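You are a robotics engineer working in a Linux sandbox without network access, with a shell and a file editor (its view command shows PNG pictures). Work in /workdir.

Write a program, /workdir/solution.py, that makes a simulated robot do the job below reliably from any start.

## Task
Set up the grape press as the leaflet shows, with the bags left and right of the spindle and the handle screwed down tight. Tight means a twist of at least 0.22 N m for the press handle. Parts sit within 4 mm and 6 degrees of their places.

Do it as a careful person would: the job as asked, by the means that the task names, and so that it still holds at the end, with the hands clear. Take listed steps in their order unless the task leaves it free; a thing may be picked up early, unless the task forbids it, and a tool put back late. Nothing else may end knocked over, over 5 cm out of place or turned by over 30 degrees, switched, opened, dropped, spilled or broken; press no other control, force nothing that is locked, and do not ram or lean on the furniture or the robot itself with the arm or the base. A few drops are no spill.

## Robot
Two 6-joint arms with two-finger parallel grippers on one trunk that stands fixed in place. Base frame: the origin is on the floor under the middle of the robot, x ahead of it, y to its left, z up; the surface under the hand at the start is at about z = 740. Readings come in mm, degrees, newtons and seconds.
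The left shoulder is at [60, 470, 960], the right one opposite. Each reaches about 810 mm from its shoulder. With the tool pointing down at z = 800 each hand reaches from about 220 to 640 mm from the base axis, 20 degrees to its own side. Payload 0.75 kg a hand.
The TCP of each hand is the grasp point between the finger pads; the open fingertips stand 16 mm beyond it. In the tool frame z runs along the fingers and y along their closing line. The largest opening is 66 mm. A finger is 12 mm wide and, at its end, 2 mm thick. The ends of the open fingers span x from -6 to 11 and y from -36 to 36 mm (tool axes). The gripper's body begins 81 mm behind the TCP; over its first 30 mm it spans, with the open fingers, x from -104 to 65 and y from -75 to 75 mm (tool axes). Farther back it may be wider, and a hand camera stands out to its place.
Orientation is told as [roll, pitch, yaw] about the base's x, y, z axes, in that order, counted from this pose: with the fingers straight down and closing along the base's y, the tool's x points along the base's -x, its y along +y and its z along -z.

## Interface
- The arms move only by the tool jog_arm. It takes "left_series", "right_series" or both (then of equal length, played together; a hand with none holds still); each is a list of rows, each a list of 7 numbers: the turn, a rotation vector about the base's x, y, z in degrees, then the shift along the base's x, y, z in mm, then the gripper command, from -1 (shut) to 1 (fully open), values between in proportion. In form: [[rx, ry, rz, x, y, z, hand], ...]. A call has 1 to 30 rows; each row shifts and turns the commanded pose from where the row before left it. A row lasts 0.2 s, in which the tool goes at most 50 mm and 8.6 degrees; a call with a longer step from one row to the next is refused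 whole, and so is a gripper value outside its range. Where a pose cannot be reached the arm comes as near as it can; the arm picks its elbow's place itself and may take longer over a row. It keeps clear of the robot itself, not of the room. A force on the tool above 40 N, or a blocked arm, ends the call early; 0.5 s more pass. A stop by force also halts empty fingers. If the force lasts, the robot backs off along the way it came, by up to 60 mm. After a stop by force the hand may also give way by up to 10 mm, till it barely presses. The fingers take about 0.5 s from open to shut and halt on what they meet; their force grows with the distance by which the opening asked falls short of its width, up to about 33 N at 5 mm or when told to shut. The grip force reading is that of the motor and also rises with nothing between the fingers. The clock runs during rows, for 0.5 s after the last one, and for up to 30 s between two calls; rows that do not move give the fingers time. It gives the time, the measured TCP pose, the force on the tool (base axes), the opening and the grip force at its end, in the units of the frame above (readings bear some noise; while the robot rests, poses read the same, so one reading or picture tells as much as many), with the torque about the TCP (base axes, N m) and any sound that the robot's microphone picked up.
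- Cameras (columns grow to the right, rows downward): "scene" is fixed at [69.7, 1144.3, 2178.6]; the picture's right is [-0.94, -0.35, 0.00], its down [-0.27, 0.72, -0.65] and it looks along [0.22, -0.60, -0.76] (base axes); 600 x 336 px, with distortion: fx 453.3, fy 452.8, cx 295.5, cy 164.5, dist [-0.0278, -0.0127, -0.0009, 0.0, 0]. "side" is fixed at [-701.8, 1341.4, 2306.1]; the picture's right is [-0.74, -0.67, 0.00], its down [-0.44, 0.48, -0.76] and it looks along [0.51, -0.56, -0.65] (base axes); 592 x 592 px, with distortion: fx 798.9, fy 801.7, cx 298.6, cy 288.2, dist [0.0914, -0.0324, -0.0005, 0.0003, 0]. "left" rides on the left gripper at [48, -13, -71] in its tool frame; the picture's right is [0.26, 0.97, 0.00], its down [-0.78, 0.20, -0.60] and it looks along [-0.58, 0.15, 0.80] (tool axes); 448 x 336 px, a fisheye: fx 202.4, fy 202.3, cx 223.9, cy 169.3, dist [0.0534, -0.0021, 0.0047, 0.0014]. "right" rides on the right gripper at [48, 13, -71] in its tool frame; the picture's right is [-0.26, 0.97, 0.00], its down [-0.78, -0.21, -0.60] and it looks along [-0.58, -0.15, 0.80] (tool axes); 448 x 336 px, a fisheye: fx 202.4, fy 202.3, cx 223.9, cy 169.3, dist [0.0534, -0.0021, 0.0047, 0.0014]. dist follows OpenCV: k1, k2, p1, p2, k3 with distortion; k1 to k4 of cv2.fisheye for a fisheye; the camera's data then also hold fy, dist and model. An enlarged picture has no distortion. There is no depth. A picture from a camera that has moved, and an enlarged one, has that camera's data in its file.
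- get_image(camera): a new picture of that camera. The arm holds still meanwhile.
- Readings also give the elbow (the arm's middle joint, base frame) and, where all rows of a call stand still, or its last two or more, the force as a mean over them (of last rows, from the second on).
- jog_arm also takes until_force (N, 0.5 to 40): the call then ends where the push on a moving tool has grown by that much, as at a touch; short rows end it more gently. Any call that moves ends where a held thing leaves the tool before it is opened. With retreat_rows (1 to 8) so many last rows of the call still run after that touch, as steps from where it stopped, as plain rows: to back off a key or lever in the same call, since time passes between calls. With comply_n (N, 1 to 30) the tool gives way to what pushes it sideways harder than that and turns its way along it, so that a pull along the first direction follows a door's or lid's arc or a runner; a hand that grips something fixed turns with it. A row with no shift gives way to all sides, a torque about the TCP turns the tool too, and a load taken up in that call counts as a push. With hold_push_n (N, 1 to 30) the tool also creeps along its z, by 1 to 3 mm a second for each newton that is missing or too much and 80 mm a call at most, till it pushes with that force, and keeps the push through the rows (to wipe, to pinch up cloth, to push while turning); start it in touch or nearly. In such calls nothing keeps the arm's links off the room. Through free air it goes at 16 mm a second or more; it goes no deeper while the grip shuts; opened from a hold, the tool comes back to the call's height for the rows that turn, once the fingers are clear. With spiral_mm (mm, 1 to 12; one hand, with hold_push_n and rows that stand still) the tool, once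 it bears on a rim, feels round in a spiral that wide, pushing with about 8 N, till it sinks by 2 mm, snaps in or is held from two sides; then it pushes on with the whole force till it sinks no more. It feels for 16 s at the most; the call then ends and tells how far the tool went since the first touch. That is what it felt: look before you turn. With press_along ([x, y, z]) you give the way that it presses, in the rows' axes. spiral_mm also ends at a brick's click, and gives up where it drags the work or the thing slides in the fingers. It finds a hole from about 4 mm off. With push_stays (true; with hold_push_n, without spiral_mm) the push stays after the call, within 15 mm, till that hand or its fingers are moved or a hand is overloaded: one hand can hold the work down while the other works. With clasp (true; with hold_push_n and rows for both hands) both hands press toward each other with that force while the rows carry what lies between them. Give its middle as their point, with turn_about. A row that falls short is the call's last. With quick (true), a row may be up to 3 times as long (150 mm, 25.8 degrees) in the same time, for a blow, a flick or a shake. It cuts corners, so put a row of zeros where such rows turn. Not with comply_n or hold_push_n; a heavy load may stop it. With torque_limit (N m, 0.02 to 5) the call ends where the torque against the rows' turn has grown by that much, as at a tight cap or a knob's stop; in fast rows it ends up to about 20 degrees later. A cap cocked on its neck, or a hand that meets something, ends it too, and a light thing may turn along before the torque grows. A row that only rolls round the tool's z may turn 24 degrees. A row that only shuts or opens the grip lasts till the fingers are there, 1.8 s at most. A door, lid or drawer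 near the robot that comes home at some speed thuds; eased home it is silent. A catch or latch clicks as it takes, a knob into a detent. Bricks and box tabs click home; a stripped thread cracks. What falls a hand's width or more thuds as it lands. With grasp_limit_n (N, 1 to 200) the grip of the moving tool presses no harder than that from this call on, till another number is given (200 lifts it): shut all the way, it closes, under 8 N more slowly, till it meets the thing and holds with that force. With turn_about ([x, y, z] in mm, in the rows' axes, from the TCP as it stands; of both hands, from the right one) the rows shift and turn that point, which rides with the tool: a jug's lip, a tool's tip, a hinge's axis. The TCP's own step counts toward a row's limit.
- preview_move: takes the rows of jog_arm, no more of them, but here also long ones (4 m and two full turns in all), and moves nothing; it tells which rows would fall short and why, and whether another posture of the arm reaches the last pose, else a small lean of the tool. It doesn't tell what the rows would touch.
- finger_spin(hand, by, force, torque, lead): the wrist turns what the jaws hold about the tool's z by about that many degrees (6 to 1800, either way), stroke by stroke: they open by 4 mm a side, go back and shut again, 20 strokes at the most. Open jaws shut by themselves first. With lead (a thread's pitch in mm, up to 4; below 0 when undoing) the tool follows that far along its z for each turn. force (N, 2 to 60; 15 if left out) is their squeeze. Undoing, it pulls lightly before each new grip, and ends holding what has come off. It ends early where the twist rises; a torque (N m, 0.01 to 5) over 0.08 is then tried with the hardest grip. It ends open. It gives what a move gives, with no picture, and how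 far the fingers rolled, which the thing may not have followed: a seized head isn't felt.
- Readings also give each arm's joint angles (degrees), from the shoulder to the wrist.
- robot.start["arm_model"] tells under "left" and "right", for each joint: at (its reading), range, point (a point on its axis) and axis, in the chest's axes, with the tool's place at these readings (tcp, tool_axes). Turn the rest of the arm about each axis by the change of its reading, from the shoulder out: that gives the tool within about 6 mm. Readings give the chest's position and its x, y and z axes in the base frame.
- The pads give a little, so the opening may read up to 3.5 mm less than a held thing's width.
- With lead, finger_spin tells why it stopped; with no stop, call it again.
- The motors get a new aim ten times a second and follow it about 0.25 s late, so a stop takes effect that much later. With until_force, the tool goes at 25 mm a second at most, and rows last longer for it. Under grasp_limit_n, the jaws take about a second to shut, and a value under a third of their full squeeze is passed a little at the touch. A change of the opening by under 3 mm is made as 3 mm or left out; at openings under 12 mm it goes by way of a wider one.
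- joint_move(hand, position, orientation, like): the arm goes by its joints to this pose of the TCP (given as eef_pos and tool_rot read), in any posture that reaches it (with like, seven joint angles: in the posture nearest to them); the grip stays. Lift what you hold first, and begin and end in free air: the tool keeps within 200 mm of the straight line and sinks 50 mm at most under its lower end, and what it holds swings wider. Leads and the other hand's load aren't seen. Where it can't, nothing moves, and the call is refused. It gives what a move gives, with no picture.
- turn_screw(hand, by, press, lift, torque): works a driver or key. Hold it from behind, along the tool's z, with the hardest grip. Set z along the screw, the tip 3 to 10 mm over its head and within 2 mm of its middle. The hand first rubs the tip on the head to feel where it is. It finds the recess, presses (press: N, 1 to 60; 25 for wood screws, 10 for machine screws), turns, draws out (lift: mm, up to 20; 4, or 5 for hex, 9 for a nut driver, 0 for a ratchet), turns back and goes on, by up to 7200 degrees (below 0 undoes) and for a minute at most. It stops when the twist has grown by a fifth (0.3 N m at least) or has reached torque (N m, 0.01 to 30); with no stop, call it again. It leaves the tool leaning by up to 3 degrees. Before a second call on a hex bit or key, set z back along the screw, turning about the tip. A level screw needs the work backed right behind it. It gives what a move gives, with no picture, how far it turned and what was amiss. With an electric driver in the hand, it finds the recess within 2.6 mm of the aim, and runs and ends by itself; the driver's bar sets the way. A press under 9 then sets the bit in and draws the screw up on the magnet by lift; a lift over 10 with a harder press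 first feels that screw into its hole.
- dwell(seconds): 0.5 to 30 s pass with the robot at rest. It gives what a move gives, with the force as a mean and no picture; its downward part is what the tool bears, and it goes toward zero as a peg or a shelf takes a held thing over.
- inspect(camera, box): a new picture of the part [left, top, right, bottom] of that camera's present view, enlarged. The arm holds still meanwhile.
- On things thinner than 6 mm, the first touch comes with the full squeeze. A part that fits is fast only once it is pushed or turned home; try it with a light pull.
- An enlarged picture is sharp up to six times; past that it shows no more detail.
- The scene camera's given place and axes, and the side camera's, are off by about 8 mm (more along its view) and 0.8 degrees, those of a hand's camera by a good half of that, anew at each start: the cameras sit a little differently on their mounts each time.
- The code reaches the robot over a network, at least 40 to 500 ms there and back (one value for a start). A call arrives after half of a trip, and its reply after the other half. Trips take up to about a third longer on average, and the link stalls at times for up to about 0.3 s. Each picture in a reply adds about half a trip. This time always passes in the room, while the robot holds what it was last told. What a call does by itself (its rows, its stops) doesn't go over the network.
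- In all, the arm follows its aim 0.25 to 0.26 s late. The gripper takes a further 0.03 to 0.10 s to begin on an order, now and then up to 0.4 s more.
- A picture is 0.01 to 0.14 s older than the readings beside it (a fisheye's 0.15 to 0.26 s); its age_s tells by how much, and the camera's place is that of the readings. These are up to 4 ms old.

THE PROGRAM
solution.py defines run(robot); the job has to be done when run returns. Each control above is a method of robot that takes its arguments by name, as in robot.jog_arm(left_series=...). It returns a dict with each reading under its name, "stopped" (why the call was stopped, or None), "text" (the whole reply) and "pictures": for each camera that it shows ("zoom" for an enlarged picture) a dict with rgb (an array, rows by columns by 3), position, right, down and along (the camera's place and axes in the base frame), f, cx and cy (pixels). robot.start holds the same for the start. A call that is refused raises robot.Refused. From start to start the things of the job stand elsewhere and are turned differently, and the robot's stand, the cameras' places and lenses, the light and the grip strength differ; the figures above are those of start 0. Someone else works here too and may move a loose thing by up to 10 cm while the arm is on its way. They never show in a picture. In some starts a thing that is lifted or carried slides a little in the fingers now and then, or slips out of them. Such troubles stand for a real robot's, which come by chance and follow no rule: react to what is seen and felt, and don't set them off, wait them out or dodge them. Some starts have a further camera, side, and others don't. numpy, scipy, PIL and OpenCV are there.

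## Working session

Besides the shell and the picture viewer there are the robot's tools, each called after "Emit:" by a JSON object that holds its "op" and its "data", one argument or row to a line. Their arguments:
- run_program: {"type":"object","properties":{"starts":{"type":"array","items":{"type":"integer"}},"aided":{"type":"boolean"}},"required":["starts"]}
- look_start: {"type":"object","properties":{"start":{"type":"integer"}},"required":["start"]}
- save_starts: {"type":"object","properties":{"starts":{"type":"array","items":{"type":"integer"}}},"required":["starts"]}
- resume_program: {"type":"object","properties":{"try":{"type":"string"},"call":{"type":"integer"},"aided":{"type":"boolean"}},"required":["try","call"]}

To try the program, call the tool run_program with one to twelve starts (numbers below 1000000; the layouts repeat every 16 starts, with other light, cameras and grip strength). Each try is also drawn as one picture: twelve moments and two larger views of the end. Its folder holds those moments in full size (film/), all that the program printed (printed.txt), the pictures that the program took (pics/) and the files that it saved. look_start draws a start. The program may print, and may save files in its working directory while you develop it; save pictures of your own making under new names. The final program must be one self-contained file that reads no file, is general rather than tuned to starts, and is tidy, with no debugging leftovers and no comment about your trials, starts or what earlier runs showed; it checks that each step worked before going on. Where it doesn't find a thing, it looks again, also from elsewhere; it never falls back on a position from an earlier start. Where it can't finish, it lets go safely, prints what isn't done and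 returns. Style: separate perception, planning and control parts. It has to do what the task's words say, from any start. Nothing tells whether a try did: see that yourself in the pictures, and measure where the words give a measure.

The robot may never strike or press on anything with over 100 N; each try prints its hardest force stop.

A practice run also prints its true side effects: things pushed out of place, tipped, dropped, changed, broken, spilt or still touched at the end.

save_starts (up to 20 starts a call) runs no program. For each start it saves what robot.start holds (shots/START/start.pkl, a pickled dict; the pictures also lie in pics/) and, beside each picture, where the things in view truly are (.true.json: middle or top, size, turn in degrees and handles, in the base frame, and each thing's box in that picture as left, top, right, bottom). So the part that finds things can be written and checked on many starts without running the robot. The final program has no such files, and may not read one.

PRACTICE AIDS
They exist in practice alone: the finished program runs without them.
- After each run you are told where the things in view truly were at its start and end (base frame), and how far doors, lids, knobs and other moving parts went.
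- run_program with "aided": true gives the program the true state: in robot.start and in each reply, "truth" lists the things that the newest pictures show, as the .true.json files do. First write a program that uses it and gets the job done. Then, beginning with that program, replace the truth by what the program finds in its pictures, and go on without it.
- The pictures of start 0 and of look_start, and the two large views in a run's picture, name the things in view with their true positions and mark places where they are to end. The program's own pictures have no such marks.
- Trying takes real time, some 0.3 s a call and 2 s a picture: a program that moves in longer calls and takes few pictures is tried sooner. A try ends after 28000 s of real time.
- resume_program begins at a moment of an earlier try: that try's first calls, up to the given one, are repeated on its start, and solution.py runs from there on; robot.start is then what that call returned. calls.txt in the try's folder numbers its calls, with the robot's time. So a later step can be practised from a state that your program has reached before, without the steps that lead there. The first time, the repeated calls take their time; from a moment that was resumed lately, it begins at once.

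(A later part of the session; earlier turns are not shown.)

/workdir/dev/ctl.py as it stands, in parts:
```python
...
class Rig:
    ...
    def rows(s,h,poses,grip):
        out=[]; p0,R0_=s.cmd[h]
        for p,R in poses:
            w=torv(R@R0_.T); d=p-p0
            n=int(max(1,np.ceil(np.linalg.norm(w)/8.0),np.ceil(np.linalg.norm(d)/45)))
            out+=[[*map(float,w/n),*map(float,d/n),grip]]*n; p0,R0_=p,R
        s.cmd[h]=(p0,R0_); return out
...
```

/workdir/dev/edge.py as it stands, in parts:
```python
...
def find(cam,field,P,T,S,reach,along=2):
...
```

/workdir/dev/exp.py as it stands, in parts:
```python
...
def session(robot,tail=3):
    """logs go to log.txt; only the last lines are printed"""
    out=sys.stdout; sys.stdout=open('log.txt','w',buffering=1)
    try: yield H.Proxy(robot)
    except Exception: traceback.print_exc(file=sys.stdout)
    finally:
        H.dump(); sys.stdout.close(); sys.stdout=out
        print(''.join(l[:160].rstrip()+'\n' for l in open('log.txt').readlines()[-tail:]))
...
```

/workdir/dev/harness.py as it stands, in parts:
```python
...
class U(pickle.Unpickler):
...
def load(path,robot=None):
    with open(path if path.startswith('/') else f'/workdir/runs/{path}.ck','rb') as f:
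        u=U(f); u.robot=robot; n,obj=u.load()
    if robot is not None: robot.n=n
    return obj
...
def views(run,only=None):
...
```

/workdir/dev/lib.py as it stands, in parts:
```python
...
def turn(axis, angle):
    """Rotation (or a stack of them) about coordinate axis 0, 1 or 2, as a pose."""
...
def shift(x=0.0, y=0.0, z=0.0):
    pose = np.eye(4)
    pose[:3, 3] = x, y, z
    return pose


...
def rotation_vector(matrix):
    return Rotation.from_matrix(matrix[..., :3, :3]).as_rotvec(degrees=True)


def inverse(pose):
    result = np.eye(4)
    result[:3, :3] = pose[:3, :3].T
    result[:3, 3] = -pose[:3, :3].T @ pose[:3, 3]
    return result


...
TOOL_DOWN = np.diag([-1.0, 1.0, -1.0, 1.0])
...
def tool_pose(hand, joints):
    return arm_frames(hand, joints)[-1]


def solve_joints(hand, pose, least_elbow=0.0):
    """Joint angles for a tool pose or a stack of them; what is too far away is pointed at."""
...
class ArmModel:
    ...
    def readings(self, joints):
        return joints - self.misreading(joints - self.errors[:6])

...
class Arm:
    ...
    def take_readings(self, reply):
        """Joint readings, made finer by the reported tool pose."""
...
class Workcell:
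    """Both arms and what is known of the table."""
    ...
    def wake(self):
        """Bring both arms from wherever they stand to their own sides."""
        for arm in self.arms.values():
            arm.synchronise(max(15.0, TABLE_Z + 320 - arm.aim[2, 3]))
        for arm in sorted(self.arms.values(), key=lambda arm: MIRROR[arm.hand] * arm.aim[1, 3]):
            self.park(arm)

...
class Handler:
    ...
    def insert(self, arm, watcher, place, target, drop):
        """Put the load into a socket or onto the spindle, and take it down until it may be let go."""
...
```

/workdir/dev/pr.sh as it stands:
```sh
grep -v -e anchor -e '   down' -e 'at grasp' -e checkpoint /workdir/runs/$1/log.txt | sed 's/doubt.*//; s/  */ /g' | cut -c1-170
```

View /workdir/runs/028_start39/film.png

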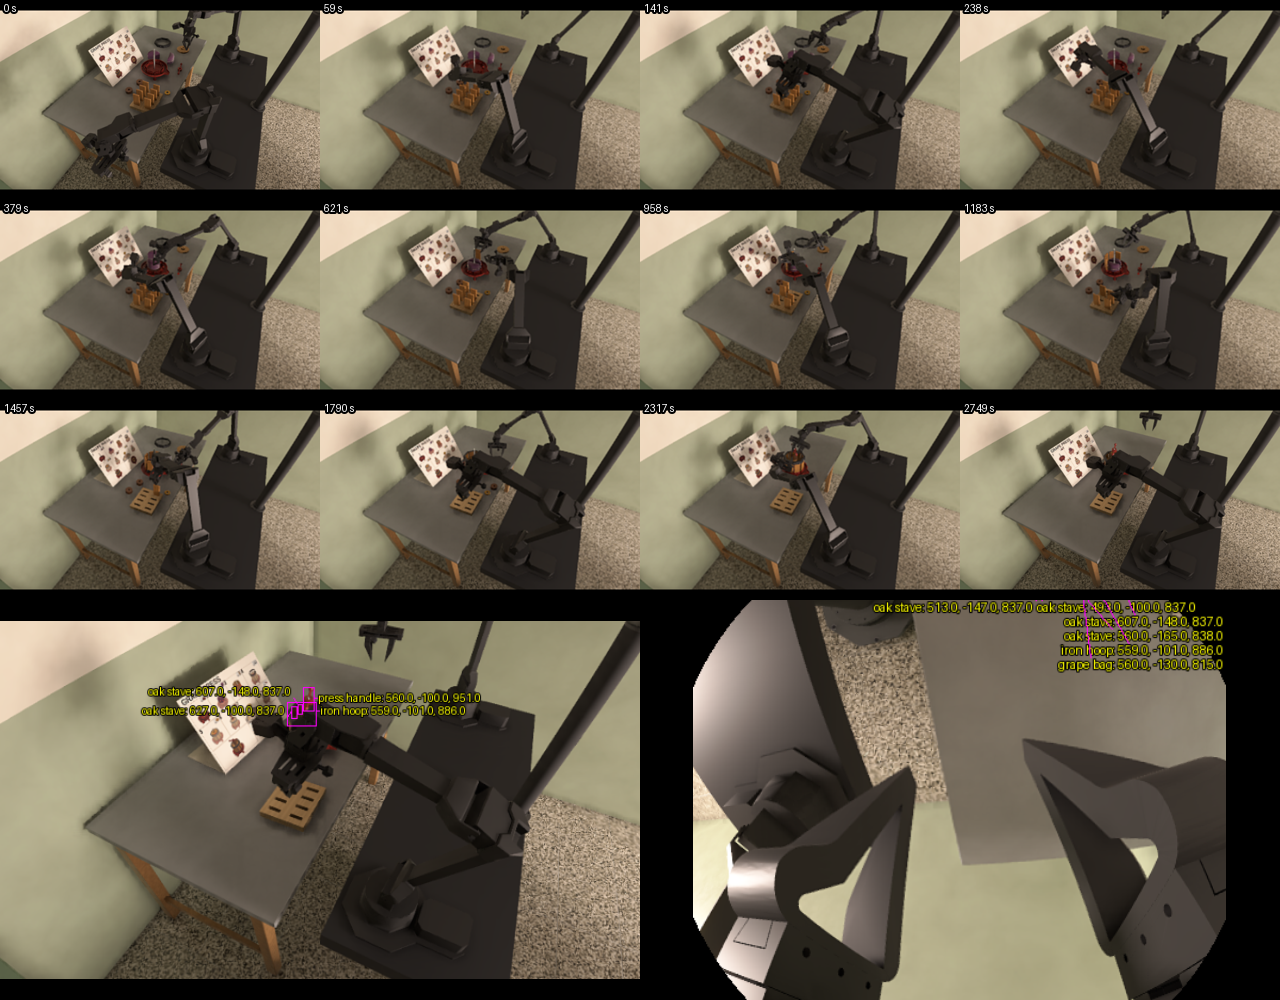

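```bash
cd /workdir; python3 - <<'E'
import sys; sys.path.insert(0,'/workdir/dev')
from lib import *
import pickle
np.set_printoptions(suppress=True,linewidth=200,precision=1)
q=np.array([30.7,31.3,75.9,32.,35.3,134.2]); T=tool_pose('right',q)
c=shift(560,-100,0)
for a in range(0,71,8): print(a,solve_joints('right',c@turn(2,-a)@inverse(c)@T))
s=pickle.load(open('shots/0/start.pkl','rb'))
for j in s['arm_model']['right']['joints'] if 'joints' in s['arm_model']['right'] else s['arm_model']['right'].items(): print(j)
L=pickle.load(open('runs/028_start39/glides.pk','rb'))
for g in L:
    if 1437<g['n']<1452: print(g['n'],g['hand'],'readings',g['readings'],'got',g['got'],g['aim'])
E
```

```text
0 [ 30.7  31.3  75.9  32.   35.3 134.2]
8 [ 32.8  29.9  78.3  22.3  30.  149.3]
16 [ 35.1  29.2  79.6   8.4  26.8 168.8]
24 [  37.4   29.1   79.7   -7.8   26.7 -169.4]
32 [  39.7   29.7   78.7  -22.    29.7 -149.6]
40 [  41.9   31.    76.5  -31.9   34.9 -134.2]
48 [  43.9   32.9   73.1  -38.    41.6 -122.9]
56 [  45.6   35.5   68.6  -41.4   49.1 -114.5]
64 [  47.    38.8   62.7  -43.1   57.2 -108.1]
('at', [63.02, 32.14, 0.0, 47.24, 0.05, 101.6, 62.66])
('range', [[-175.0, 175.0], [-104.0, 70.0], [0.0, 0.0], [2.0, 178.0], [-175.0, 175.0], [-105.0, 126.0], [-175.0, 175.0]])
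('point', [[60.0, -470.0, -48.1], [60.0, -470.0, 0.0], [60.0, -470.0, 0.0], [155.3, -282.8, 222.3], [244.4, -107.6, 259.2], [289.0, -20.0, 277.6], [288.1, -21.6, 172.8]])
('axis', [[0.0, 0.0, 1.0], [-0.8912, 0.4536, 0.0], [0.0, 0.0, 0.0], [-0.8912, 0.4536, 0.0], [0.4459, 0.876, 0.1841], [-0.8913, 0.4535, 0.0008], [-0.0086, -0.0151, -0.9999]])
('slides', [False, False, False, False, False, False, False])
('tcp', [287.4, -23.0, 77.9])
('tool_axes', [[-1.0, -0.0056, 0.0079], [-0.0057, 0.9999, -0.015], [-0.0078, -0.0151, -0.9999]])
1438 right readings [ 30.8  31.1  76.4  30.3  37.2 137.9] got [ 30.7  31.3  75.9  32.   35.3 134.2] [ 31.3  30.5  76.4  29.5  37.  139.1]
1451 right readings [ 22.6  61.   13.8  42.9  98.4 109.3] got [ 22.5  61.2  13.3  44.6  96.4 105.6] [ 23.5  28.6  40.4  41.1  80.3 112.6]
```

```bash
cd /workdir; bash dev/pr.sh 028_start44 | grep -v -e '^ close' -e '^ shut' | sed -n '1,200p' | cut -c1-150 | awk '/== 2/{skip=0} {print}' | grep -v -e '^ held' | head -150
```

```text
== 0
bag call 138 right tilt 35 w 43 drop 0 cost 1.9 True
 STOPPED 151 stopped in row 5 (right hand): the held thing left the tool; the commanded pose is now the measured one
Trying again: the right arm stopped: stopped in row 5 (right hand): the held thing left the tool; the commanded pose is now the measured one.
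 again bag share 0.76 n 161 d [ 0.2 -0.9 -1.8] [-0. 0. -4.] 
bag call 158 right tilt 35 w 43 drop 0 cost 1.9 True
 far 0 [-2.2 -1.9 -5.5] [-0.07 -0.59 0.23 -0.36 -0.63 0.27] [-1. 1. 1. -1. -1. 1.] [-0.05 0.1 -0.01 -0.02 0.09 -0.01] [-3.7, -3.9, 0.9]
 let go at [ 0.4 -0.7 3.3]
 placed bag share 0.89 n 302 d [ 0.2 -0.7 0.5] [ 0.7 0. -0.6] 
The bag sits 1.2 mm and 0.9 degrees from its place.
== 1
bag call 209 right tilt 20 w 43 drop 3 cost 2.1 True
 let go at [0.5 0.2 5. ]
 placed bag share 0.81 n 142 d [ 1. -2.3 -0.6] [-0.1 0.1 -0.2] 
The bag sits 2.5 mm and 0.2 degrees from its place.
== 2
stave call 260 right tilt 30 w 10 drop 0 cost 0.8 True
 peck IN [-1.3 -0.6 0.6] [-0. 0.5 0.3] [-0.3 0.7 -1.8] [-0.1 0. -6.4]
 let go at [0.4 0.6 1.8]
 placed stave share 0.93 n 319 d [ 0.1 0.1 -0.4] [-0. 0.1 -0. ] 
The stave sits 0.4 mm and 0.1 degrees from its place.
== 3
stave call 310 right tilt 30 w 10 drop 0 cost 0.8 True
 peck IN [0.3 0.1 4. ] [-0. -0.4 -2.1] [-1.2 -0.7 -7.1]
 let go at [-1.4 -0.3 1.9]
 placed stave share 0.94 n 363 d [-0.1 -0.4 -0.6] [ 0.1 0. -0.2] 
The stave sits 0.8 mm and 0.2 degrees from its place.
== 4
stave call 360 left tilt 55 w 10 drop 0 cost 1.8 True
 peck IN [-0.3 -0.7 2.4] [ 0.1 0.5 -1.9] [-0.2 0.7 -5. ]
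 let go at [-0.3 0.3 2.6]
 placed stave share 0.96 n 303 d [-0.5 0.2 -0.3] [-0. 0.1 0.1] 
The stave sits 0.6 mm and 0.1 degrees from its place.
== 5
stave call 410 right tilt 70 w 42 drop 0 cost 2.0 True
 peck IN [-0.1 0. 2.9] [-1.1 0.8 -1.7] [ 0.9 0.7 -2.1] [-0.6 -0.1 -5. ]
 let go at [-0.4 -0.1 1.2]
 placed stave share 0.97 n 308 d [-0.2 -0.1 -0.4] [ 0. 0.1 -0.2] 
The stave sits 0.5 mm and 0.2 degrees from its place.
== 6
stave call 463 left tilt 0 w 10 drop 0 cost 0.0 False
 peck IN [-0.6 -0.2 2.5] [ 0.3 -0.4 -0.5] [ 0.4 -0.6 -2.2] [-1. 0.9 -5.7]
 let go at [-0.6 0.8 0.6]
 placed stave share 0.99 n 399 d [-0.9 1. 0.2] [-0.2 0.1 -0.1] 
stave call 510 right tilt 20 w 10 drop 0 cost 0.5 True
 far 0 [ -2.4 -2.5 -13.3] [ 0.07 -0. -1.53 -0.13 0.66 -0.03] [ 1. 1. 1. 1. -1. 1.] [-0.06 0.13 -0.12 -0.02 -0.02 -0.09] [-7.5, -9.5, -3.3]
 far 1 [-2.2 -1.5 -6.8] [ 0.06 -0. -0.65 -0.21 0.06 -0.17] [ 1. 1. -1. 1. 1. 1.] [-0.03 0.13 -0.67 -0.07 0.22 -0.1 ] [-11.8, -11.9, -6.4]
 far 0 [2.3 1.5 7.1] [ 0. -0.17 1.55 0.09 -0.77 0.17] [ 1. -1. 1. -1. -1. 1.] [ 0.08 0.13 -1.58 -0.15 0.53 -0.16] [17.5, 17.8, 4.3]
 far 1 [ 0.2 -0.4 5.4] [-0. 0. -0.07 0.09 -0.11 -0.1 ] [ 1. -1. 1. -1. -1. 1.] [ 0.08 0.01 -0.55 -0.1 0.02 -0.05] [-4.2, -5.0, -6.1]
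 peck IN [ 0.2 -0.2 3.8] [ 0.4 -1.9 0.5] [-0.8 -0.3 -5.4]
 let go at [-0.7 0.6 3.7]
 placed stave share 0.94 n 385 d [-0.2 0.5 -0.5] [0.1 0.1 0.1] 
The stave sits 0.6 mm and 0.2 degrees from its place.
== 7
stave call 566 right tilt 30 w 42 drop 8 cost 2.2 True
 peck out [-1.4 0.2 2.9] [ 0.4 1.3 -0.3] [ 2.1 1.4 -1. ] [ 2.2 1.4 -1.1]
 peck IN [-0.6 -0.6 3. ] [1.6 0.3 1.3] [ 0.9 -1.8 -0.9] [-1.8 -1.4 -8.3]
 let go at [-0.7 -0.9 9.8]
 placed stave share 0.97 n 354 d [ 0.4 0.1 -0.5] [ 0.1 -0.1 -0.2] 
The stave sits 0.6 mm and 0.3 degrees from its place.
== 8
stave call 625 left tilt 45 w 42 drop 0 cost 1.6 True
 far 1 [-1.7 -0.2 -9. ] [-0.06 0. -1.59 -0.1 1.13 -0.03] [-1. 1. 1. -1. -1. -1.] [ 0.07 0.29 -0.44 -0.22 0.05 0.11] [5.6, -8.7, 3.1]
 peck IN [-0.5 -1.4 3.3] [-0.8 -0.2 -1.6] [ 0.3 0.8 -4.1] [-0.6 1.7 -8.8]
 let go at [-0.7 2. -0.5]
 placed stave share 0.98 n 382 d [ 0.6 0.3 -0.4] [0.1 0.1 0.3] 
The stave sits 0.8 mm and 0.3 degrees from its place.
== 9
stave call 680 right tilt 45 w 42 drop 0 cost 1.6 True
 peck IN [ 0.2 -0.2 3.4] [-0.6 0.6 -0.5] [-1.1 -0.7 -5. ]
 let go at [-0.8 -0.6 1.2]
 placed stave share 0.89 n 341 d [-0.4 -0.4 -0.5] [ 0.1 0.1 -0.3] 
The stave sits 0.7 mm and 0.3 degrees from its place.
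== 10
hoop call 736 right tilt 0 w 14 drop 9 cost 0.7 True
 peck IN [ 0.1 -0.3 2.7] [-1.1 -0.5 -4.3] [ 0.9 0.9 -6.2]
 let go at [ 2.8 2.5 13.4]
 placed hoop share 0.82 n 460 d [ 1.2 0.8 -1.1] [ 0.3 -0. 0.3] 
The hoop sits 1.8 mm and 0.4 degrees from its place.
== 11
board call 786 right tilt 15 w 40 drop 0 cost 0.4 True
 peck IN [-0. -0.7 5.7] [1.2 0.3 0.2] [ 0.1 -0.7 -4.4] [-0.5 -0.9 -9.8]
 let go at [-0.2 -0.6 2.3]
 placed board share 0.77 n 203 d [ 0.1 -1. -0.4] [0.2 0.2 0.1] 
The board sits 1.1 mm and 0.2 degrees from its place.
== 12
spacer call 837 left tilt 10 w 52 drop 0 cost 0.2 False
 let go at [ 0.3 -0.8 2.4]
 placed spacer share 0.48 n 284 d [-0.6 -0. -0.1] [-0. -0.1 -0.1] 
spacer call 884 right tilt 10 w 52 drop 0 cost 0.3 True
 far 0 [-0.7 6.1 6.1] [-0.07 0.43 0.66 -0.77 -0.07 6.53] [ 1. 1. 1. -1. -1. 1.] [ 1.22 -1.26 2. -2. -0.66 2. ] [0.5, 0.2, 3.2]
 far 1 [7.3 7.4 9.3] [-0.52 -3.79 8.46 0.84 -4.98 2.88] [-1. -1. 1. 1. -1. 1.] [-0.28 -2. 2. 0.16 -2. 2. ] [17.9, 12.9, 3.5]
 far 2 [ 5.7 7.2 11.2] [-0.49 -3.75 8.8 0.56 -5.62 2.78] [-1. -1. 1. 1. -1. 1.] [-0.47 -2. 2. 0.46 -2. 2. ] [16.7, 12.2, 4.7]
 far 3 [ 6.6 6.7 10.5] [-0.31 -3.72 8.59 0.36 -5.34 2.51] [-1. -1. 1. 1. -1. 1.] [-0.64 -2. 2. 0.65 -2. 2. ] [17.4, 13.5, 5.6]
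 far 4 [ 8.3 5.3 15.7] [-0.02 -3.7 9.53 0.15 -5.91 2.8 ] [-1. -1. 1. 1. -1. 1.] [-0.75 -2. 2. 0.78 -2. 2. ] [13.7, 9.0, 5.0]
 far 5 [ 7.5 5.3 10. ] [ 0.02 -3.31 7.74 -0.04 -4.6 2.79] [-1. -1. 1. 1. -1. 1.] [-0.76 -2. 2. 0.82 -2. 2. ] [16.7, 12.6, 5.5]
 far 6 [ 7.4 5.1 10.8] [-0. -3.25 7.8 0.04 -4.71 2.59] [-1. -1. 1. 1. -1. 1.] [-0.75 -2. 2. 0.81 -2. 2. ] [17.6, 12.9, 4.9]
Trying again: the right hand is held up by something.
 far 0 [ 7.7 11.3 81.9] [ -1.35 -14.99 43.59 2.28 -28.44 9.64] [-1. -1. 1. 1. -1. 1.] [0. 0. 0. 0. 0. 0.] [-4.8, -3.2, -1.2]
 far 1 [ 7.2 11.4 82.1] [ -1.55 -15.02 43.67 2.7 -28.54 9.93] [-1. -1. 1. 1. -1. 1.] [-0.08 -0.9 2. 0.14 -1.71 0.58] [-4.9, -3.3, -2.2]
 far 2 [ 7.7 11.8 77.3] [ -1.58 -15.1 42.87 2.78 -28.15 10.22] [-1. -1. 1. 1. -1. 1.] [-0.17 -1.8 2. 0.3 -2. 1.18] [-1.9, -1.8, -2.9]
 far 3 [ 6. 10.5 86.1] [ -1.57 -15.14 44.76 2.77 -29.33 10.5 ] [-1. -1. 1. 1. -1. 1.] [-0.28 -2. 2. 0.48 -2. 1.83] [-3.6, -1.7, -1.2]
 far 4 [ 5.6 10.3 87.1] [ -1.56 -15.23 45.17 2.7 -29.62 10.72] [-1. -1. 1. 1. -1. 1.] [-0.37 -2. 2. 0.64 -2. 2. ] [-2.5, -3.2, 0.4]
 far 5 [ 4.9 10.1 88.9] [ -1.58 -15.24 45.57 2.71 -29.91 11.02] [-1. -1. 1. 1. -1. 1.] [-0.45 -2. 2. 0.79 -2. 2. ] [-2.8, -1.7, 0.1]
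 far 6 [ 4.7 10.3 89. ] [ -1.75 -15.3 45.7 3.09 -29.99 11.33] [-1. -1. 1. 1. -1. 1.] [-0.54 -2. 2. 0.94 -2. 2. ] [-2.0, -0.6, -1.2]
Trying again: the right hand is held up by something.
 far 0 [ 4.5 11.3 87. ] [ -1.82 -15.81 46.28 3.06 -30.44 11.94] [-1. -1. 1. 1. -1. 1.] [0. 0. 0. 0. 0. 0.] [1.0, -0.7, 0.0]
 far 1 [ 4.2 11.4 84.8] [ -1.81 -15.88 45.99 2.96 -30.44 12.73] [-1. -1. 1. 1. -1. 1.] [-0.1 -0.9 2. 0.17 -1.73 0.68] [2.1, 1.7, -1.6]
 far 2 [ 4.2 11.4 84.7] [ -1.81 -15.89 45.99 2.96 -30.44 12.73] [-1. -1. 1. 1. -1. 1.] [-0.21 -1.83 2. 0.35 -2. 1.42] [2.2, 1.3, -0.6]
 far 3 [ 3.2 11.2 84.7] [ -2. -15.74 45.71 3.35 -30.55 12.94] [-1. -1. 1. 1. -1. 1.] [-0.32 -2. 2. 0.52 -2. 2. ] [1.3, 0.7, -2.5]
 far 4 [ 3.3 10.8 84.9] [ -2. -15.77 45.82 3.46 -30.61 13.25] [-1. -1. 1. 1. -1. 1.] [-0.43 -2. 2. 0.72 -2. 2. ] [1.4, 0.6, -2.7]
 far 5 [ 2.9 11.2 85.1] [ -2.1 -15.75 45.81 3.56 -30.64 13.44] [-1. -1. 1. 1. -1. 1.] [-0.55 -2. 2. 0.92 -2. 2. ] [1.7, 0.9, -3.2]
 far 6 [ 2.5 11.2 85.2] [ -2.19 -15.81 45.96 3.75 -30.78 13.73] [-1. -1. 1. 1. -1. 1.] [-0.67 -2. 2. 1.12 -2. 2. ] [5.5, 1.6, -3.3]
Trying again: the right hand is held up by something.
 far 0 [ 94.6 -53.9 139.4] [ 13.46 12.47 8.04 -5.25 -17.58 41.95] [ 1. 1. 1. -1. -1. 1.] [0. 0. 0. 0. 0. 0.] [6.1, 7.6, 0.2]
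 far 1 [ 92.9 -52.5 139.7] [ 13.15 12.87 7.38 -5.06 -16.81 40.86] [ 1. 1. 1. -1. -1. 1.] [ 0.38 0.35 0.23 -0.15 -0.5 1.19] [3.2, 3.8, 2.8]
 far 2 [ 89.1 -52.1 136.4] [ 12.67 13.15 6.2 -4.66 -15.84 39.65] [ 1. 1. 1. -1. -1. 1.] [ 0.75 0.72 0.44 -0.29 -0.98 2. ] [3.5, 4.4, 2.6]
 far 3 [ 86.2 -50.6 134.5] [ 12.29 13.36 5.42 -4.55 -14.98 39.97] [ 1. 1. 1. -1. -1. 1.] [ 1.12 1.1 0.62 -0.43 -1.44 2. ] [1.7, 3.6, 2.5]
 far 4 [ 84.1 -46.9 132.7] [ 11.95 13.25 5.23 -4.76 -14.23 40.15] [ 1. 1. -1. -1. -1. 1.] [ 1.49 1.5 0.78 -0.56 -1.89 2. ] [0.5, 0.1, 2.0]
 far 5 [ 79.9 -52. 126.8] [ 11.8 13.62 3.44 -4.37 -13.49 40.14] [ 1. 1. 1. -1. -1. 1.] [ 1.86 1.91 0.94 -0.71 -2. 2. ] [2.0, 1.7, 3.6]
 far 6 [ 80.6 -47.4 128.9] [ 11.61 13.33 4.31 -4.56 -13.63 40.03] [ 1. 1. -1. -1. -1. 1.] [ 2. 2. 1.05 -0.85 -2. 2. ] [1.7, 1.0, 3.7]
Trying again: the right hand is held up by something.
 far 0 [114.3 -82.5 139. ] [ 18.15 10.5 11.74 -7.88 -23.66 58.04] [ 1. 1. 1. -1. -1. 1.] [0. 0. 0. 0. 0. 0.] [5.3, 0.7, 17.5]
Trying again: the right hand is held up by something.
Trying again: the spacer has slid in the fingers.
 STOPPED 1015 stopped in row 7 (right hand): the force on the tool passed its limit at 40 N (the readings are from after the stop); the commanded pose
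Trying again: the right arm stopped: stopped in row 7 (right hand): the force on the tool passed its limit at 40 N (the readings are from after the st
 let go at [-0.4 0.2 2.6]
 placed spacer share 0.40 n 219 d [-0.2 0.3 -0.4] [-0.1 0.1 0.1] 
spacer call 1046 right tilt 10 w 52 drop 0 cost 0.3 True
 peck IN [-0.3 -0.1 4.5] [-1. 1.7 -2.3] [-0.2 -0.9 -8. ]
 let go at [-0.7 -0.5 1.7]
 placed spacer share 0.89 n 412 d [-1.3 -0.6 -1. ] [ 0.1 -0.1 0.1] 
The spacer sits 1.8 mm and 0.1 degrees from its place.
== 13
spacer call 1093 left tilt 25 w 52 drop 0 cost 0.6 False
Trying again: the spacer is not where it was.
 again spacer share 0.90 n 289 d [-0.7 4.2 -0.7] [-0. -0. -0.1] 
spacer call 1114 left tilt 25 w 52 drop 0 cost 0.6 False
Trying again: the spacer is not where it was.
 again spacer share 0.93 n 298 d [ 0.6 0.7 -0.6] [-0. -0.1 -0.1] 
spacer call 1135 left tilt 25 w 52 drop 0 cost 0.6 False
 far 0 [-495.4 -21.4 88.6] [-15.84 61. -97.61 -97.98 -2.96 67.16] [-1. 1. -1. -1. 1. 1.] [0. 0. 0. 0. 0. 0.] [-7.6, 0.8, 4.7]
 far 1 [-499.6 -22.9 89.3] [ -16.94 61.27 -98.4 -100.46 -2.95 68.18] [-1. 1. -1. -1. 1. 1.] [-0.16 0.61 -0.97 -0.97 -0.03 0.67] [-5.5, 0.9, 4.0]
 far 2 [-501.3 -24.1 89.1] [ -16.97 60.6 -98.35 -100.86 -3.67 68.88] [-1. 1. -1. -1. 1. 1.] [-0.32 1.21 -1.94 -1.96 -0.06 1.34] [-5.9, 0.1, 3.0]
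 far 3 [-516.7 -26.1 89. ] [ -20.11 60.84 -100.26 -105.65 -4.11 70.98] [-1. 1. -1. -1. 1. 1.] [-0.49 1.8 -2. -2. -0.09 2. ] [-6.8, 2.8, 5.3]
 far 4 [-514.2 -25.2 89.4] [ -19.12 60.84 -99.8 -103.74 -4.37 69.78] [-1. 1. -1. -1. 1. 1.] [-0.68 2. -2. -2. -0.13 2. ] [-4.1, 2.3, 2.7]
 far 5 [-506.4 -25.1 88.7] [ -17.45 60.09 -98.36 -100.65 -4.47 68.46] [-1. 1. -1. -1. 1. 1.] [-0.86 2. -2. -2. -0.18 2. ] [-8.1, 1.8, 6.5]
 far 6 [-510.7 -25.7 89. ] [ -18.12 60. -99.16 -102.76 -4.96 70.07] [-1. 1. -1. -1. 1. 1.] [-1.03 2. -2. -2. -0.22 2. ] [-7.7, 1.9, 5.7]
Trying again: the left hand is held up by something.
```

```bash
cd /workdir; python3 - <<'E'
import pickle,numpy as np
np.set_printoptions(suppress=True,linewidth=220,precision=1)
L=pickle.load(open('runs/028_start44/glides.pk','rb'))
for g in L:
    if 884<g['n']<925 or 1085<g['n']<1145: print(g['n'],g['hand'][0],'want',g['want'],'got',g['got'],'aim',g['aim'],'read',g['readings'])
E
ls runs/028_start44; sed -n '900,915p' runs/028_start44/calls.txt
```

```text
890 r want [ 64.3  43.9  76.5  -9.   65.6 129.5] got [ 63.   45.   73.7  -6.2  66.2 121.3] aim [ 63.7  43.4  76.5  -7.1  65.8 131.7] read [ 62.4  44.8  74.   -4.2  66.7 123.4]
891 r want [ 64.3  43.9  76.5  -9.   65.6 129.5] got [ 63.7  44.5  75.3  -7.7  65.5 123.4] aim [ 64.3  41.4  77.8  -8.4  65.5 133.7] read [ 63.1  44.3  75.5  -5.7  66.  125.5]
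892 r want [ 64.3  43.9  76.5  -9.   65.6 129.5] got [ 64.   44.4  75.3  -8.4  65.7 123.4] aim [ 64.7  41.   78.5  -9.1  65.5 133.7] read [ 63.4  44.2  75.6  -6.3  66.2 125.5]
893 r want [ 64.3  44.4  75.6  -8.9  66.6 129.4] got [ 64.2  44.1  75.3  -8.3  66.9 123.2] aim [ 64.9  41.   77.6  -9.1  66.8 133.7] read [ 63.6  43.9  75.6  -6.3  67.4 125.3]
896 r want [ 64.2  46.   76.7  -9.   63.3 129.5] got [ 64.3  45.5  76.   -8.2  63.4 123. ] aim [ 64.9  44.2  78.7  -9.2  63.  133.7] read [ 63.7  45.3  76.3  -6.2  63.9 125.1]
897 r want [ 64.2  45.5  77.5  -9.   62.3 129.6] got [ 64.3  45.7  76.7  -8.5  62.2 123.8] aim [ 64.7  44.2  79.5  -9.2  61.9 133.8] read [ 63.7  45.5  76.9  -6.5  62.7 125.9]
898 r want [ 64.2  45.7  77.1  -9.   62.8 129.5] got [ 64.3  45.8  76.7  -8.6  63.  123.4] aim [ 64.7  44.2  79.1  -9.2  62.8 133.8] read [ 63.7  45.5  76.9  -6.5  63.5 125.6]
899 r want [ 64.2  45.8  77.1  -9.   62.9 129.5] got [ 64.3  45.8  76.7  -8.3  63.  123.5] aim [ 64.6  44.2  79.   -9.2  62.8 133.8] read [ 63.6  45.5  76.9  -6.2  63.5 125.6]
900 r want [ 64.2  46.6  76.7  -9.1  62.7 129.6] got [ 64.3  46.5  76.6  -8.6  62.4 123.7] aim [ 64.6  45.1  78.7  -9.2  62.1 133.9] read [ 63.7  46.3  76.8  -6.6  62.9 125.8]
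901 r want [ 64.2  46.5  76.9  -9.1  62.4 129.6] got [ 64.3  46.7  76.5  -8.4  62.3 123.6] aim [ 64.5  45.1  78.9  -9.2  62.  133.9] read [ 63.7  46.5  76.8  -6.4  62.8 125.7]
902 r want [ 64.3  46.7  76.6  -9.1  62.8 129.6] got [ 64.3  46.7  76.5  -8.5  62.9 123.6] aim [ 64.5  45.1  78.6  -9.2  62.9 133.8] read [ 63.7  46.5  76.7  -6.5  63.4 125.7]
904 r want [ 64.3  43.5  76.2  -8.3  66.4 123.3] got [ 64.2  43.9  75.2  -7.6  66.8 117.6] aim [ 64.5  40.5  77.5  -8.2  66.3 127.4] read [ 63.6  43.7  75.4  -5.5  67.3 119.7]
915 r want [35.5 34.4 52.7 -1.1 83.3  0.8] got [36.8 39.5 43.6 -3.1 89.7 -3.2] aim [35.3 31.8 53.6  0.1 83.3  4. ] read [36.2 39.3 43.9 -1.1 90.2 -1.1]
916 r want [35.5 34.4 52.7 -1.1 83.3  0.8] got [36.  38.2 44.2 -1.9 88.3 -2.1] aim [34.5 30.3 54.6  1.3 81.6  5. ] read [35.4 38.  44.6  0.1 88.8  0. ]
917 r want [35.5 34.4 52.7 -1.1 83.3  0.8] got [36.  38.1 43.9 -1.6 88.9 -2. ] aim [34.4 30.3 54.6  1.6 81.6  5. ] read [35.4 37.9 44.2  0.4 89.4  0.1]
918 r want [35.5 34.4 52.7 -1.1 83.3  0.8] got [35.8 38.1 44.1 -1.4 88.6 -1.7] aim [34.2 30.3 54.6  1.8 81.6  5. ] read [35.2 37.9 44.4  0.6 89.1  0.4]
919 r want [35.5 34.4 52.7 -1.1 83.3  0.8] got [35.5 38.1 43.2 -1.2 89.2 -2. ] aim [34.1 30.3 54.6  1.9 81.6  5. ] read [34.9 37.9 43.5  0.8 89.7  0.1]
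920 r want [35.5 34.4 52.7 -1.1 83.3  0.8] got [35.5 37.7 45.  -1.  87.9 -2. ] aim [34.1 30.3 54.6  1.9 81.6  5. ] read [34.9 37.5 45.3  1.  88.4  0.1]
921 r want [35.5 34.4 52.7 -1.1 83.3  0.8] got [35.5 37.6 44.9 -1.1 88.  -1.8] aim [34.1 30.3 54.6  1.9 81.6  5. ] read [34.9 37.4 45.2  0.9 88.5  0.3]
922 r want [35.5 37.6 44.7 -1.1 88.2 -1.8] got [36.2 38.1 31.6 -2.  96.9 -6.3] aim [34.8 30.3 44.6  1.1 88.8  0.4] read [35.6 37.9 31.9  0.1 97.4 -4.2]
1087 r want [35.4 34.  65.2 -0.9 69.4  4.5] got [35.4 34.3 65.6 -0.9 69.3  4.7] aim [34.9 31.8 65.   1.  69.8  7. ] read [34.7 34.1 65.9  1.1 69.8  6.8]
1143 l want [22.2 51.6 64.8 -4.3 39.   9.2] got [ 38.   -9.4 162.4  93.6  41.9 -58. ] aim [21.1 50.8 64.4 -2.  39.7  9.3] read [ 37.   -9.9 163.   96.2  42.6 -58. ]
calls.txt
done0.ck
done1.ck
done10.ck
done11.ck
done12.ck
done13.ck
done2.ck
done3.ck
done4.ck
done5.ck
done6.ck
done7.ck
done8.ck
done9.ck
film
film.png
glides.pk
log.txt
pics
printed.txt
solution.py
survey.ck
views.pk
900 1354.3 s jog_arm
901 1355.7 s jog_arm
902 1357.2 s jog_arm
903 1358.6 s jog_arm
904 1360.3 s jog_arm
905 1367.3 s jog_arm
906 1369.1 s jog_arm
907 1376.0 s jog_arm
908 1377.1 s jog_arm
909 1378.2 s dwell
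910 1378.4 s inspect
911 1378.6 s inspect
912 1379.9 s dwell
913 1380.0 s inspect
914 1380.3 s inspect
915 1382.0 s jog_arm
```

```bash
cd /workdir; cat > solution.py <<'E'
import sys
sys.path.insert(0, '/workdir/dev')
from exp import *
def run(robot):
    with session(robot,1) as robot:
        c=Workcell(robot); c.wake()
        a=c.arms['right']
        def go(rows,label):
            r=robot.jog_arm(right_series=rows); a.take_readings(r)
            print('--',label,r['stopped'],a.readings.round(1),r['right_eef_pos'],r['right_tool_rot'])
            print('   keys',[k for k in r if not k.startswith(('left','right'))])
            print('   TEXT',[l for l in r['text'].splitlines() if not l.startswith(('left','right','chest'))])
        go([[0,0,0,0,0,0,1]],'still')
        go([[0,0,0,40,0,0,1]]*10,'out of reach')
        go([[0,0,0,-40,0,0,1]]*10,'back')
        go([[0,0,-8,0,0,0,1]]*25,'spin')
        go([[0,0,8,0,0,0,1]]*25,'spin back')
        r=robot.preview_move(right_series=[[0,0,0,40,0,0,1]]*10); print(r['text'])
        r=robot.preview_move(right_series=[[0,0,0,4,0,0,1]]*10); print(r['text'],[k for k in r])
        r=robot.preview_move(right_series=[[0,0,0,-10,45,0,1]]*22); print(r['text'])
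E
```

```text
(no output)
```

Emit:
{"op": "run_program", "data": {
  "starts": [44],
  "aided": true
}}

```text
start 44: the program ran to its end; ended at 28 s after 14 calls; force stops 0; side effects: none; picture: runs/029_start44/film.png
truly, at the start (base frame, mm): oak stave middle [353.0, 163.0, 803.0], turned -93.0 degrees; oak stave middle [350.0, 119.0, 803.0], turned -93.0 degrees; oak stave middle [348.0, 75.0, 803.0], turned -93.0 degrees; oak stave middle [345.0, 31.0, 803.0], turned -93.0 degrees; oak stave middle [432.0, 159.0, 803.0], turned -93.0 degrees; oak stave middle [430.0, 115.0, 803.0], turned -93.0 degrees; oak stave middle [428.0, 71.0, 803.0], turned -93.0 degrees; oak stave middle [425.0, 27.0, 803.0], turned -93.0 degrees; iron hoop middle [574.0, -584.0, 751.0], turned -22.0 degrees; grape bag middle [443.0, -300.0, 775.0], turned -85.0 degrees; grape bag middle [528.0, -400.0, 775.0], turned 79.0 degrees; pressing board middle [370.0, -534.0, 755.0], turned -161.0 degrees; spacer block middle [642.0, 243.0, 752.0], turned 17.0 degrees; spacer block middle [560.0, 205.0, 752.0], turned 50.0 degrees; thrust washer middle [592.0, 92.0, 744.0], turned -56.0 degrees; press handle middle [320.0, -175.0, 753.0], turned 83.0 degrees
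truly, at the end (base frame, mm): oak stave middle [353.0, 163.0, 803.0], turned -93.0 degrees; oak stave middle [350.0, 119.0, 803.0], turned -93.0 degrees; oak stave middle [348.0, 75.0, 803.0], turned -93.0 degrees; oak stave middle [345.0, 31.0, 803.0], turned -93.0 degrees; oak stave middle [432.0, 159.0, 803.0], turned -93.0 degrees; oak stave middle [430.0, 115.0, 803.0], turned -93.0 degrees; oak stave middle [428.0, 71.0, 803.0], turned -93.0 degrees; oak stave middle [425.0, 27.0, 803.0], turned -93.0 degrees; iron hoop middle [574.0, -584.0, 751.0], turned -22.0 degrees; grape bag middle [443.0, -300.0, 775.0], turned -85.0 degrees; grape bag middle [528.0, -400.0, 775.0], turned 79.0 degrees; pressing board middle [370.0, -534.0, 755.0], turned -161.0 degrees; spacer block middle [642.0, 243.0, 752.0], turned 17.0 degrees; spacer block middle [560.0, 205.0, 752.0], turned 50.0 degrees; thrust washer middle [592.0, 92.0, 744.0], turned -56.0 degrees; press handle middle [320.0, -175.0, 753.0], turned 83.0 degrees
wall 29 cpu 1 MB 98 {'jog_arm': (9, 25), 'joint_move': (2, 2), 'preview_move': (3, 2)}
```

```bash
cd /workdir; cat runs/029_start44/log.txt | cut -c1-900
```

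```text
-- still None [  5.2 -24.6 104.8  -0.1  85.1   0.2] [334.5, -445.4, 1115.4] [0.0, -14.7, 5.0]
   keys ['stopped', 'text', 'time_s', 'chest position', 'chest axes', 'truth', 'pictures']
   TEXT ['time_s: 11.3']
-- out of reach None [  2.2  42.8  14.2   0.5 108.2  -2.5] [609.7, -446.8, 1110.1] [-0.2, -14.9, 5.0]
   keys ['stopped', 'text', 'time_s', 'chest position', 'chest axes', 'truth', 'pictures']
   TEXT ['time_s: 13.6']
-- back None [ 11.9 -47.5 116.7  -1.9  95.2   6.5] [211.1, -444.9, 1120.8] [0.0, -15.8, 4.9]
   keys ['stopped', 'text', 'time_s', 'chest position', 'chest axes', 'truth', 'pictures']
   TEXT ['time_s: 16.6']
-- spin None [ 10.3 -28.2 107.6  -1.4 117.  175.5] [207.4, -447.7, 1116.0] [0.2, -16.5, -165.7]
   keys ['stopped', 'text', 'time_s', 'chest position', 'chest axes', 'truth', 'pictures']
   TEXT ['time_s: 21.7']
-- spin back None [ -4.6 -47.  117.2   9.7  97.2 -36.3] [208.4, -448.2, 1117.7] [-0.1, -15.8, 34.0]
   keys ['stopped', 'text', 'time_s', 'chest position', 'chest axes', 'truth', 'pictures']
   TEXT ['time_s: 27.3']
right hand would fall short: row 10 (row 10: the arm is stretched; short by 9.0 mm and 0.0 degrees; no clear posture reaches the last pose from here; it does with the tool turned by [17.0, -25.0, 0.0] degrees about the base axes)
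every row is in reach ['stopped', 'text', 'every row is in reach', 'truth', 'pictures']
right hand would fall short: row 12, 13, 14, 15, 16, 17, 18, 19, 20, 21, 22 (row 12: the arm is stretched; short by 39.0 mm and 0.0 degrees; no clear posture reaches the last pose from here)
wall 29 cpu 1 MB 98 {'jog_arm': (9, 25), 'joint_move': (2, 2), 'preview_move': (3, 2)}
```

```bash
cd /workdir; python3 - <<'E'
import sys; sys.path.insert(0,'/workdir/dev')
import harness as H, numpy as np
from lib import *
np.set_printoptions(suppress=True,linewidth=220,precision=1)
with open('runs/028_start44/views.pk','rb') as f:
    last={}
    while f.peek(1):
        u=H.U(f); u.robot=None; d=u.load()
        if 830<d['n']<1150 and (d['hand'] not in last or np.abs(last[d['hand']]-d['readings']).max()>3): print(d['n'],d['hand'],d['readings'],tool_pose(d['hand'],d['readings'])[:3,3])
        last[d['hand']]=d['readings']
E
sed -n '884,889p;1093,1100p' runs/028_start44/calls.txt; ls runs/028_start44/film
```

```text
833 right [  37.8   34.1   70.7   -8.1   64.7 -135.5] [ 505.3 -156.4  903.7]
842 left [26.6 46.1 67.5  3.  57.3 -2.3] [560.5 209.7 807.6]
858 left [64.2 46.4 71.5  1.4 52.1  5.5] [299.8 -34.3 787.1]
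861 right [109.4   8.1 127.  -56.7  62.9 101.3] [  97.9 -129.9  902.7]
880 left [63.9 46.1 71.1  1.8 52.7  4.7] [301.4 -35.  791.6]
889 right [ 62.5  43.   72.6  -4.3  69.8 122.2] [303.4 -32.8 810.6]
895 right [ 63.6  43.9  75.5  -6.3  67.4 125.3] [295.5 -41.1 790.2]
910 right [36.1 40.5 38.4 -1.1 94.4 -1.3] [ 512.8 -144.4 1009.2]
913 left [ 40.8  20.  112.1 149.3  43.5  43.1] [ 443.8   45.7 1011.1]
927 right [ 36.   44.9  17.7  -0.6 105.4  -6.7] [ 515.6 -141.5 1073.3]
944 right [ 36.4  46.9  11.9  -1.3 109.2  -9.1] [ 511.6 -142.7 1081.3]
965 left [ 29.5  23.7 113.   76.7  54.7 124.5] [358.3 119.  882.9]
981 right [ 34.3  48.7  14.7  -5.5 118.8 -36.7] [ 503.2 -188.  1048.8]
994 right [ 32.7  46.2  47.4  -9.6  98.7 -41.7] [ 511.  -219.2  913.5]
1007 right [ 29.   62.1  16.1 -16.4 119.6 -61.8] [ 542.4 -259.   925.7]
1010 left [107.   36.5  83.4 -51.8  79.2 144.3] [ 73.2 -13.6 892.4]
1023 right [ 55.6  36.1  93.1  17.6  42.7 117.5] [302.9 -42.7 784.8]
1032 right [ 53.8  38.4  94.8  25.9  39.2 109.3] [302.8 -44.8 764. ]
1042 right [ 53.8  35.1  94.1  24.5  43.2 111.2] [302.  -43.1 793. ]
1050 right [ 62.8  43.1  73.2  -5.   71.6 142.8] [299.2 -41.7 808.2]
1064 right [34.8 35.3 47.9  1.5 87.8  7.3] [ 509.9 -151.5 1009. ]
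1067 left [  93.     7.6  123.3 -114.1   43.1  175.6] [159.7  -7.9 999.7]
1072 right [34.8 33.5 52.8  1.2 83.   6.8] [ 511.  -151.8 1000.1]
1089 right [34.7 34.  65.9  1.1 69.8  6.8] [ 508.5 -154.5  926.9]
1098 left [  86.2    4.   126.8 -110.5   33.5  175.3] [193.6  19.  980. ]
1105 left [ 101.8    9.   116.8 -103.4   49.1  175.4] [ 106.2  -25.7 1023.7]
1109 left [ 106.7   11.2  118.1 -113.    47.2  175.5] [  48.5  -38.3 1011.8]
1114 right [44.1 51.5 46.7 29.5 34.9 77.6] [535.2  69.4 934.9]
1119 left [ 109.5   14.   114.1 -115.5   47.2  170. ] [  14.   -57.1 1018. ]
1126 left [ 109.    13.4  117.6 -112.6   52.2  175.7] [  39.8  -37.  1006.5]
1140 left [ 35.2 -10.5 160.7  92.4  40.6 -55.3] [175.5 229.7 876.4]
884 1324.3 s inspect
885 1326.6 s jog_arm
886 1332.1 s jog_arm
887 1337.8 s jog_arm
888 1338.9 s dwell
889 1339.0 s inspect
1093 1634.1 s inspect
1094 1636.7 s jog_arm
1095 1637.7 s jog_arm
1096 1639.1 s jog_arm
1097 1640.2 s dwell
1098 1640.3 s inspect
1099 1642.1 s dwell
1100 1643.7 s dwell
00_0s.png
01_54s.png
02_102s.png
03_192s.png
04_301s.png
05_469s.png
06_685s.png
07_848s.png
08_1049s.png
09_1367s.png
10_1683s.png
11_2023s.png
```

```bash
cd /workdir; cat > solution.py <<'E'
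import sys
sys.path.insert(0, '/workdir/dev')
from exp import *
def run(robot):
    with session(robot,1) as robot:
        c=Workcell(robot); c.wake()
        def probe(hand,poses,label):
            a=c.arms[hand]; last=a.aim; rows=[]
            for p in poses:
                rows.append([*map(float,np.r_[rotation_vector(p@inverse(last)),p[:3,3]-last[:3,3]]),1.0]); last=p
            r=robot.preview_move(**{hand+'_series':rows}); print(label,re.sub(r'(\d+, )+\d+ \(','.. (',r['text'][:260]) if 0 else r['text'][r['text'].find('('):][:150] or r['text'])
        for x,y in ((100,-130),(150,-130),(190,-130),(220,-130),(260,-130),(0,-130),(100,0),(190,0),(230,0)):
            T=shift(x,y,0)@turn(2,70)@TOOL_DOWN
            probe('right',[shift(z=1040)@T]+[shift(z=980-10*i)@T for i in range(1,29)],f'down {x} {y} (row n is z=990-10n)')
        # joint paths
        def jp(hand,qs,label):
            a=c.arms[hand]; ps=[]
            path=[a.readings]+[np.array(q,float) for q in qs]; n=30//(len(path)-1)
            for p,q in zip(path,path[1:]): ps+=list(tool_pose(hand,np.linspace(p,q,n+1)[1:]))
            probe(hand,ps,label)
        jp('right',[[109.4,-5,110,-56.7,62.9,101.3],[109.4,8.1,127.,-56.7,62.9,101.3]],'w1')
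        jp('left',[[107,10,83.4,-51.8,79.2,144.3],[107.,36.5,83.4,-51.8,79.2,144.3]],'w2')
        for e in (135,150,165):
            for p in (60,120):
                for sh in (-40,0): jp('right',[[30,sh,e,0,p,0]],f'elbow {e} pitch {p} sh {sh}')
        for r in (60,90,150):
            jp('right',[[30,0,90,r,120,0]],f'roll {r} pitch 120')
        for s in (60,90,120,165):
            jp('right',[[30,0,90,0,120,s]],f'spin {s} pitch 120')
            jp('right',[[30,0,90,0,105,s]],f'spin {s} pitch 105')
E
```

```text
(no output)
```

Emit:
{"op": "run_program", "data": {
  "starts": [44],
  "aided": true
}}

```text
start 44: the program ran to its end; ended at 15 s after 40 calls; force stops 0; side effects: none; picture: runs/030_start44/film.png
truly, at the start (base frame, mm): oak stave middle [353.0, 163.0, 803.0], turned -93.0 degrees; oak stave middle [350.0, 119.0, 803.0], turned -93.0 degrees; oak stave middle [348.0, 75.0, 803.0], turned -93.0 degrees; oak stave middle [345.0, 31.0, 803.0], turned -93.0 degrees; oak stave middle [432.0, 159.0, 803.0], turned -93.0 degrees; oak stave middle [430.0, 115.0, 803.0], turned -93.0 degrees; oak stave middle [428.0, 71.0, 803.0], turned -93.0 degrees; oak stave middle [425.0, 27.0, 803.0], turned -93.0 degrees; iron hoop middle [574.0, -584.0, 751.0], turned -22.0 degrees; grape bag middle [443.0, -300.0, 775.0], turned -85.0 degrees; grape bag middle [528.0, -400.0, 775.0], turned 79.0 degrees; pressing board middle [370.0, -534.0, 755.0], turned -161.0 degrees; spacer block middle [642.0, 243.0, 752.0], turned 17.0 degrees; spacer block middle [560.0, 205.0, 752.0], turned 50.0 degrees; thrust washer middle [592.0, 92.0, 744.0], turned -56.0 degrees; press handle middle [320.0, -175.0, 753.0], turned 83.0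 degrees
truly, at the end (base frame, mm): oak stave middle [353.0, 163.0, 803.0], turned -93.0 degrees; oak stave middle [350.0, 119.0, 803.0], turned -93.0 degrees; oak stave middle [348.0, 75.0, 803.0], turned -93.0 degrees; oak stave middle [345.0, 31.0, 803.0], turned -93.0 degrees; oak stave middle [432.0, 159.0, 803.0], turned -93.0 degrees; oak stave middle [430.0, 115.0, 803.0], turned -93.0 degrees; oak stave middle [428.0, 71.0, 803.0], turned -93.0 degrees; oak stave middle [425.0, 27.0, 803.0], turned -93.0 degrees; iron hoop middle [574.0, -584.0, 751.0], turned -22.0 degrees; grape bag middle [443.0, -300.0, 775.0], turned -85.0 degrees; grape bag middle [528.0, -400.0, 775.0], turned 79.0 degrees; pressing board middle [370.0, -534.0, 755.0], turned -161.0 degrees; spacer block middle [642.0, 243.0, 752.0], turned 17.0 degrees; spacer block middle [560.0, 205.0, 752.0], turned 50.0 degrees; thrust washer middle [592.0, 92.0, 744.0], turned -56.0 degrees; press handle middle [320.0, -175.0, 753.0], turned 83.0 degrees
wall 28 cpu 1 MB 99 {'jog_arm': (4, 10), 'joint_move': (2, 1), 'preview_move': (34, 17)}
```

```bash
cd /workdir; cat runs/030_start44/log.txt | cut -c1-300
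```

```text
down 100 -130 (row n is z=990-10n) (row 14: the arm would meet the robot's body; short by 4.0 mm and 0.0 degrees; no clear posture reaches the last pose from here)
down 150 -130 (row n is z=990-10n) (row 14: the arm would meet the robot's body; short by 4.0 mm and 0.0 degrees; no clear posture reaches the last pose from here)
down 190 -130 (row n is z=990-10n) (row 14: the arm would meet the robot's body; short by 4.0 mm and 0.0 degrees; no clear posture reaches the last pose from here)
down 220 -130 (row n is z=990-10n) (row 16: the arm would meet the robot's body; short by 6.0 mm and 0.0 degrees; no clear posture reaches the last pose from here; it does with the tool
down 260 -130 (row n is z=990-10n) h
down 0 -130 (row n is z=990-10n) (row 14: the arm would meet the robot's body; short by 4.0 mm and 0.0 degrees; no clear posture reaches the last pose from here)
down 100 0 (row n is z=990-10n) (row 15: the arm would meet the robot's body; short by 12.0 mm and 0.0 degrees; no clear posture reaches the last pose from here)
down 190 0 (row n is z=990-10n) (row 14: the arm would meet the robot's body; short by 4.0 mm and 0.0 degrees; no clear posture reaches the last pose from here)
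down 230 0 (row n is z=990-10n) (row 18: the arm would meet the robot's body; short by 7.0 mm and 0.0 degrees; no clear posture reaches the last pose from here; it does with the tool
w1 h
w2 h
elbow 135 pitch 60 sh -40 h
elbow 135 pitch 60 sh 0 h
elbow 135 pitch 120 sh -40 h
elbow 135 pitch 120 sh 0 h
elbow 150 pitch 60 sh -40 h
elbow 150 pitch 60 sh 0 (row 26: the arm would meet the robot's body; short by 5.0 mm and 1.0 degrees; no clear posture reaches the last pose from here)
elbow 150 pitch 120 sh -40 (row 25: the arm would meet the robot's body; short by 9.0 mm and 2.0 degrees; no clear posture reaches the last pose from here)
elbow 150 pitch 120 sh 0 (row 25: the arm would meet the robot's body; short by 9.0 mm and 4.0 degrees; no clear posture reaches the last pose from here)
elbow 165 pitch 60 sh -40 (row 26: the arm would meet the robot's body; short by 5.0 mm and 0.0 degrees; no clear posture reaches the last pose from here)
elbow 165 pitch 60 sh 0 (row 21: the arm would meet the robot's body; short by 6.0 mm and 1.0 degrees; no clear posture reaches the last pose from here)
elbow 165 pitch 120 sh -40 (row 20: the arm would meet the robot's body; short by 10.0 mm and 2.0 degrees; no clear posture reaches the last pose from here)
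elbow 165 pitch 120 sh 0 (row 19: the arm would meet the robot's body; short by 8.0 mm and 3.0 degrees; no clear posture reaches the last pose from here)
roll 60 pitch 120 h
roll 90 pitch 120 h
roll 150 pitch 120 h
spin 60 pitch 120 h
spin 60 pitch 105 h
spin 90 pitch 120 h
spin 90 pitch 105 h
spin 120 pitch 120 h
spin 120 pitch 105 h
spin 165 pitch 120 h
spin 165 pitch 105 h
wall 28 cpu 1 MB 99 {'jog_arm': (4, 10), 'joint_move': (2, 1), 'preview_move': (34, 17)}
```

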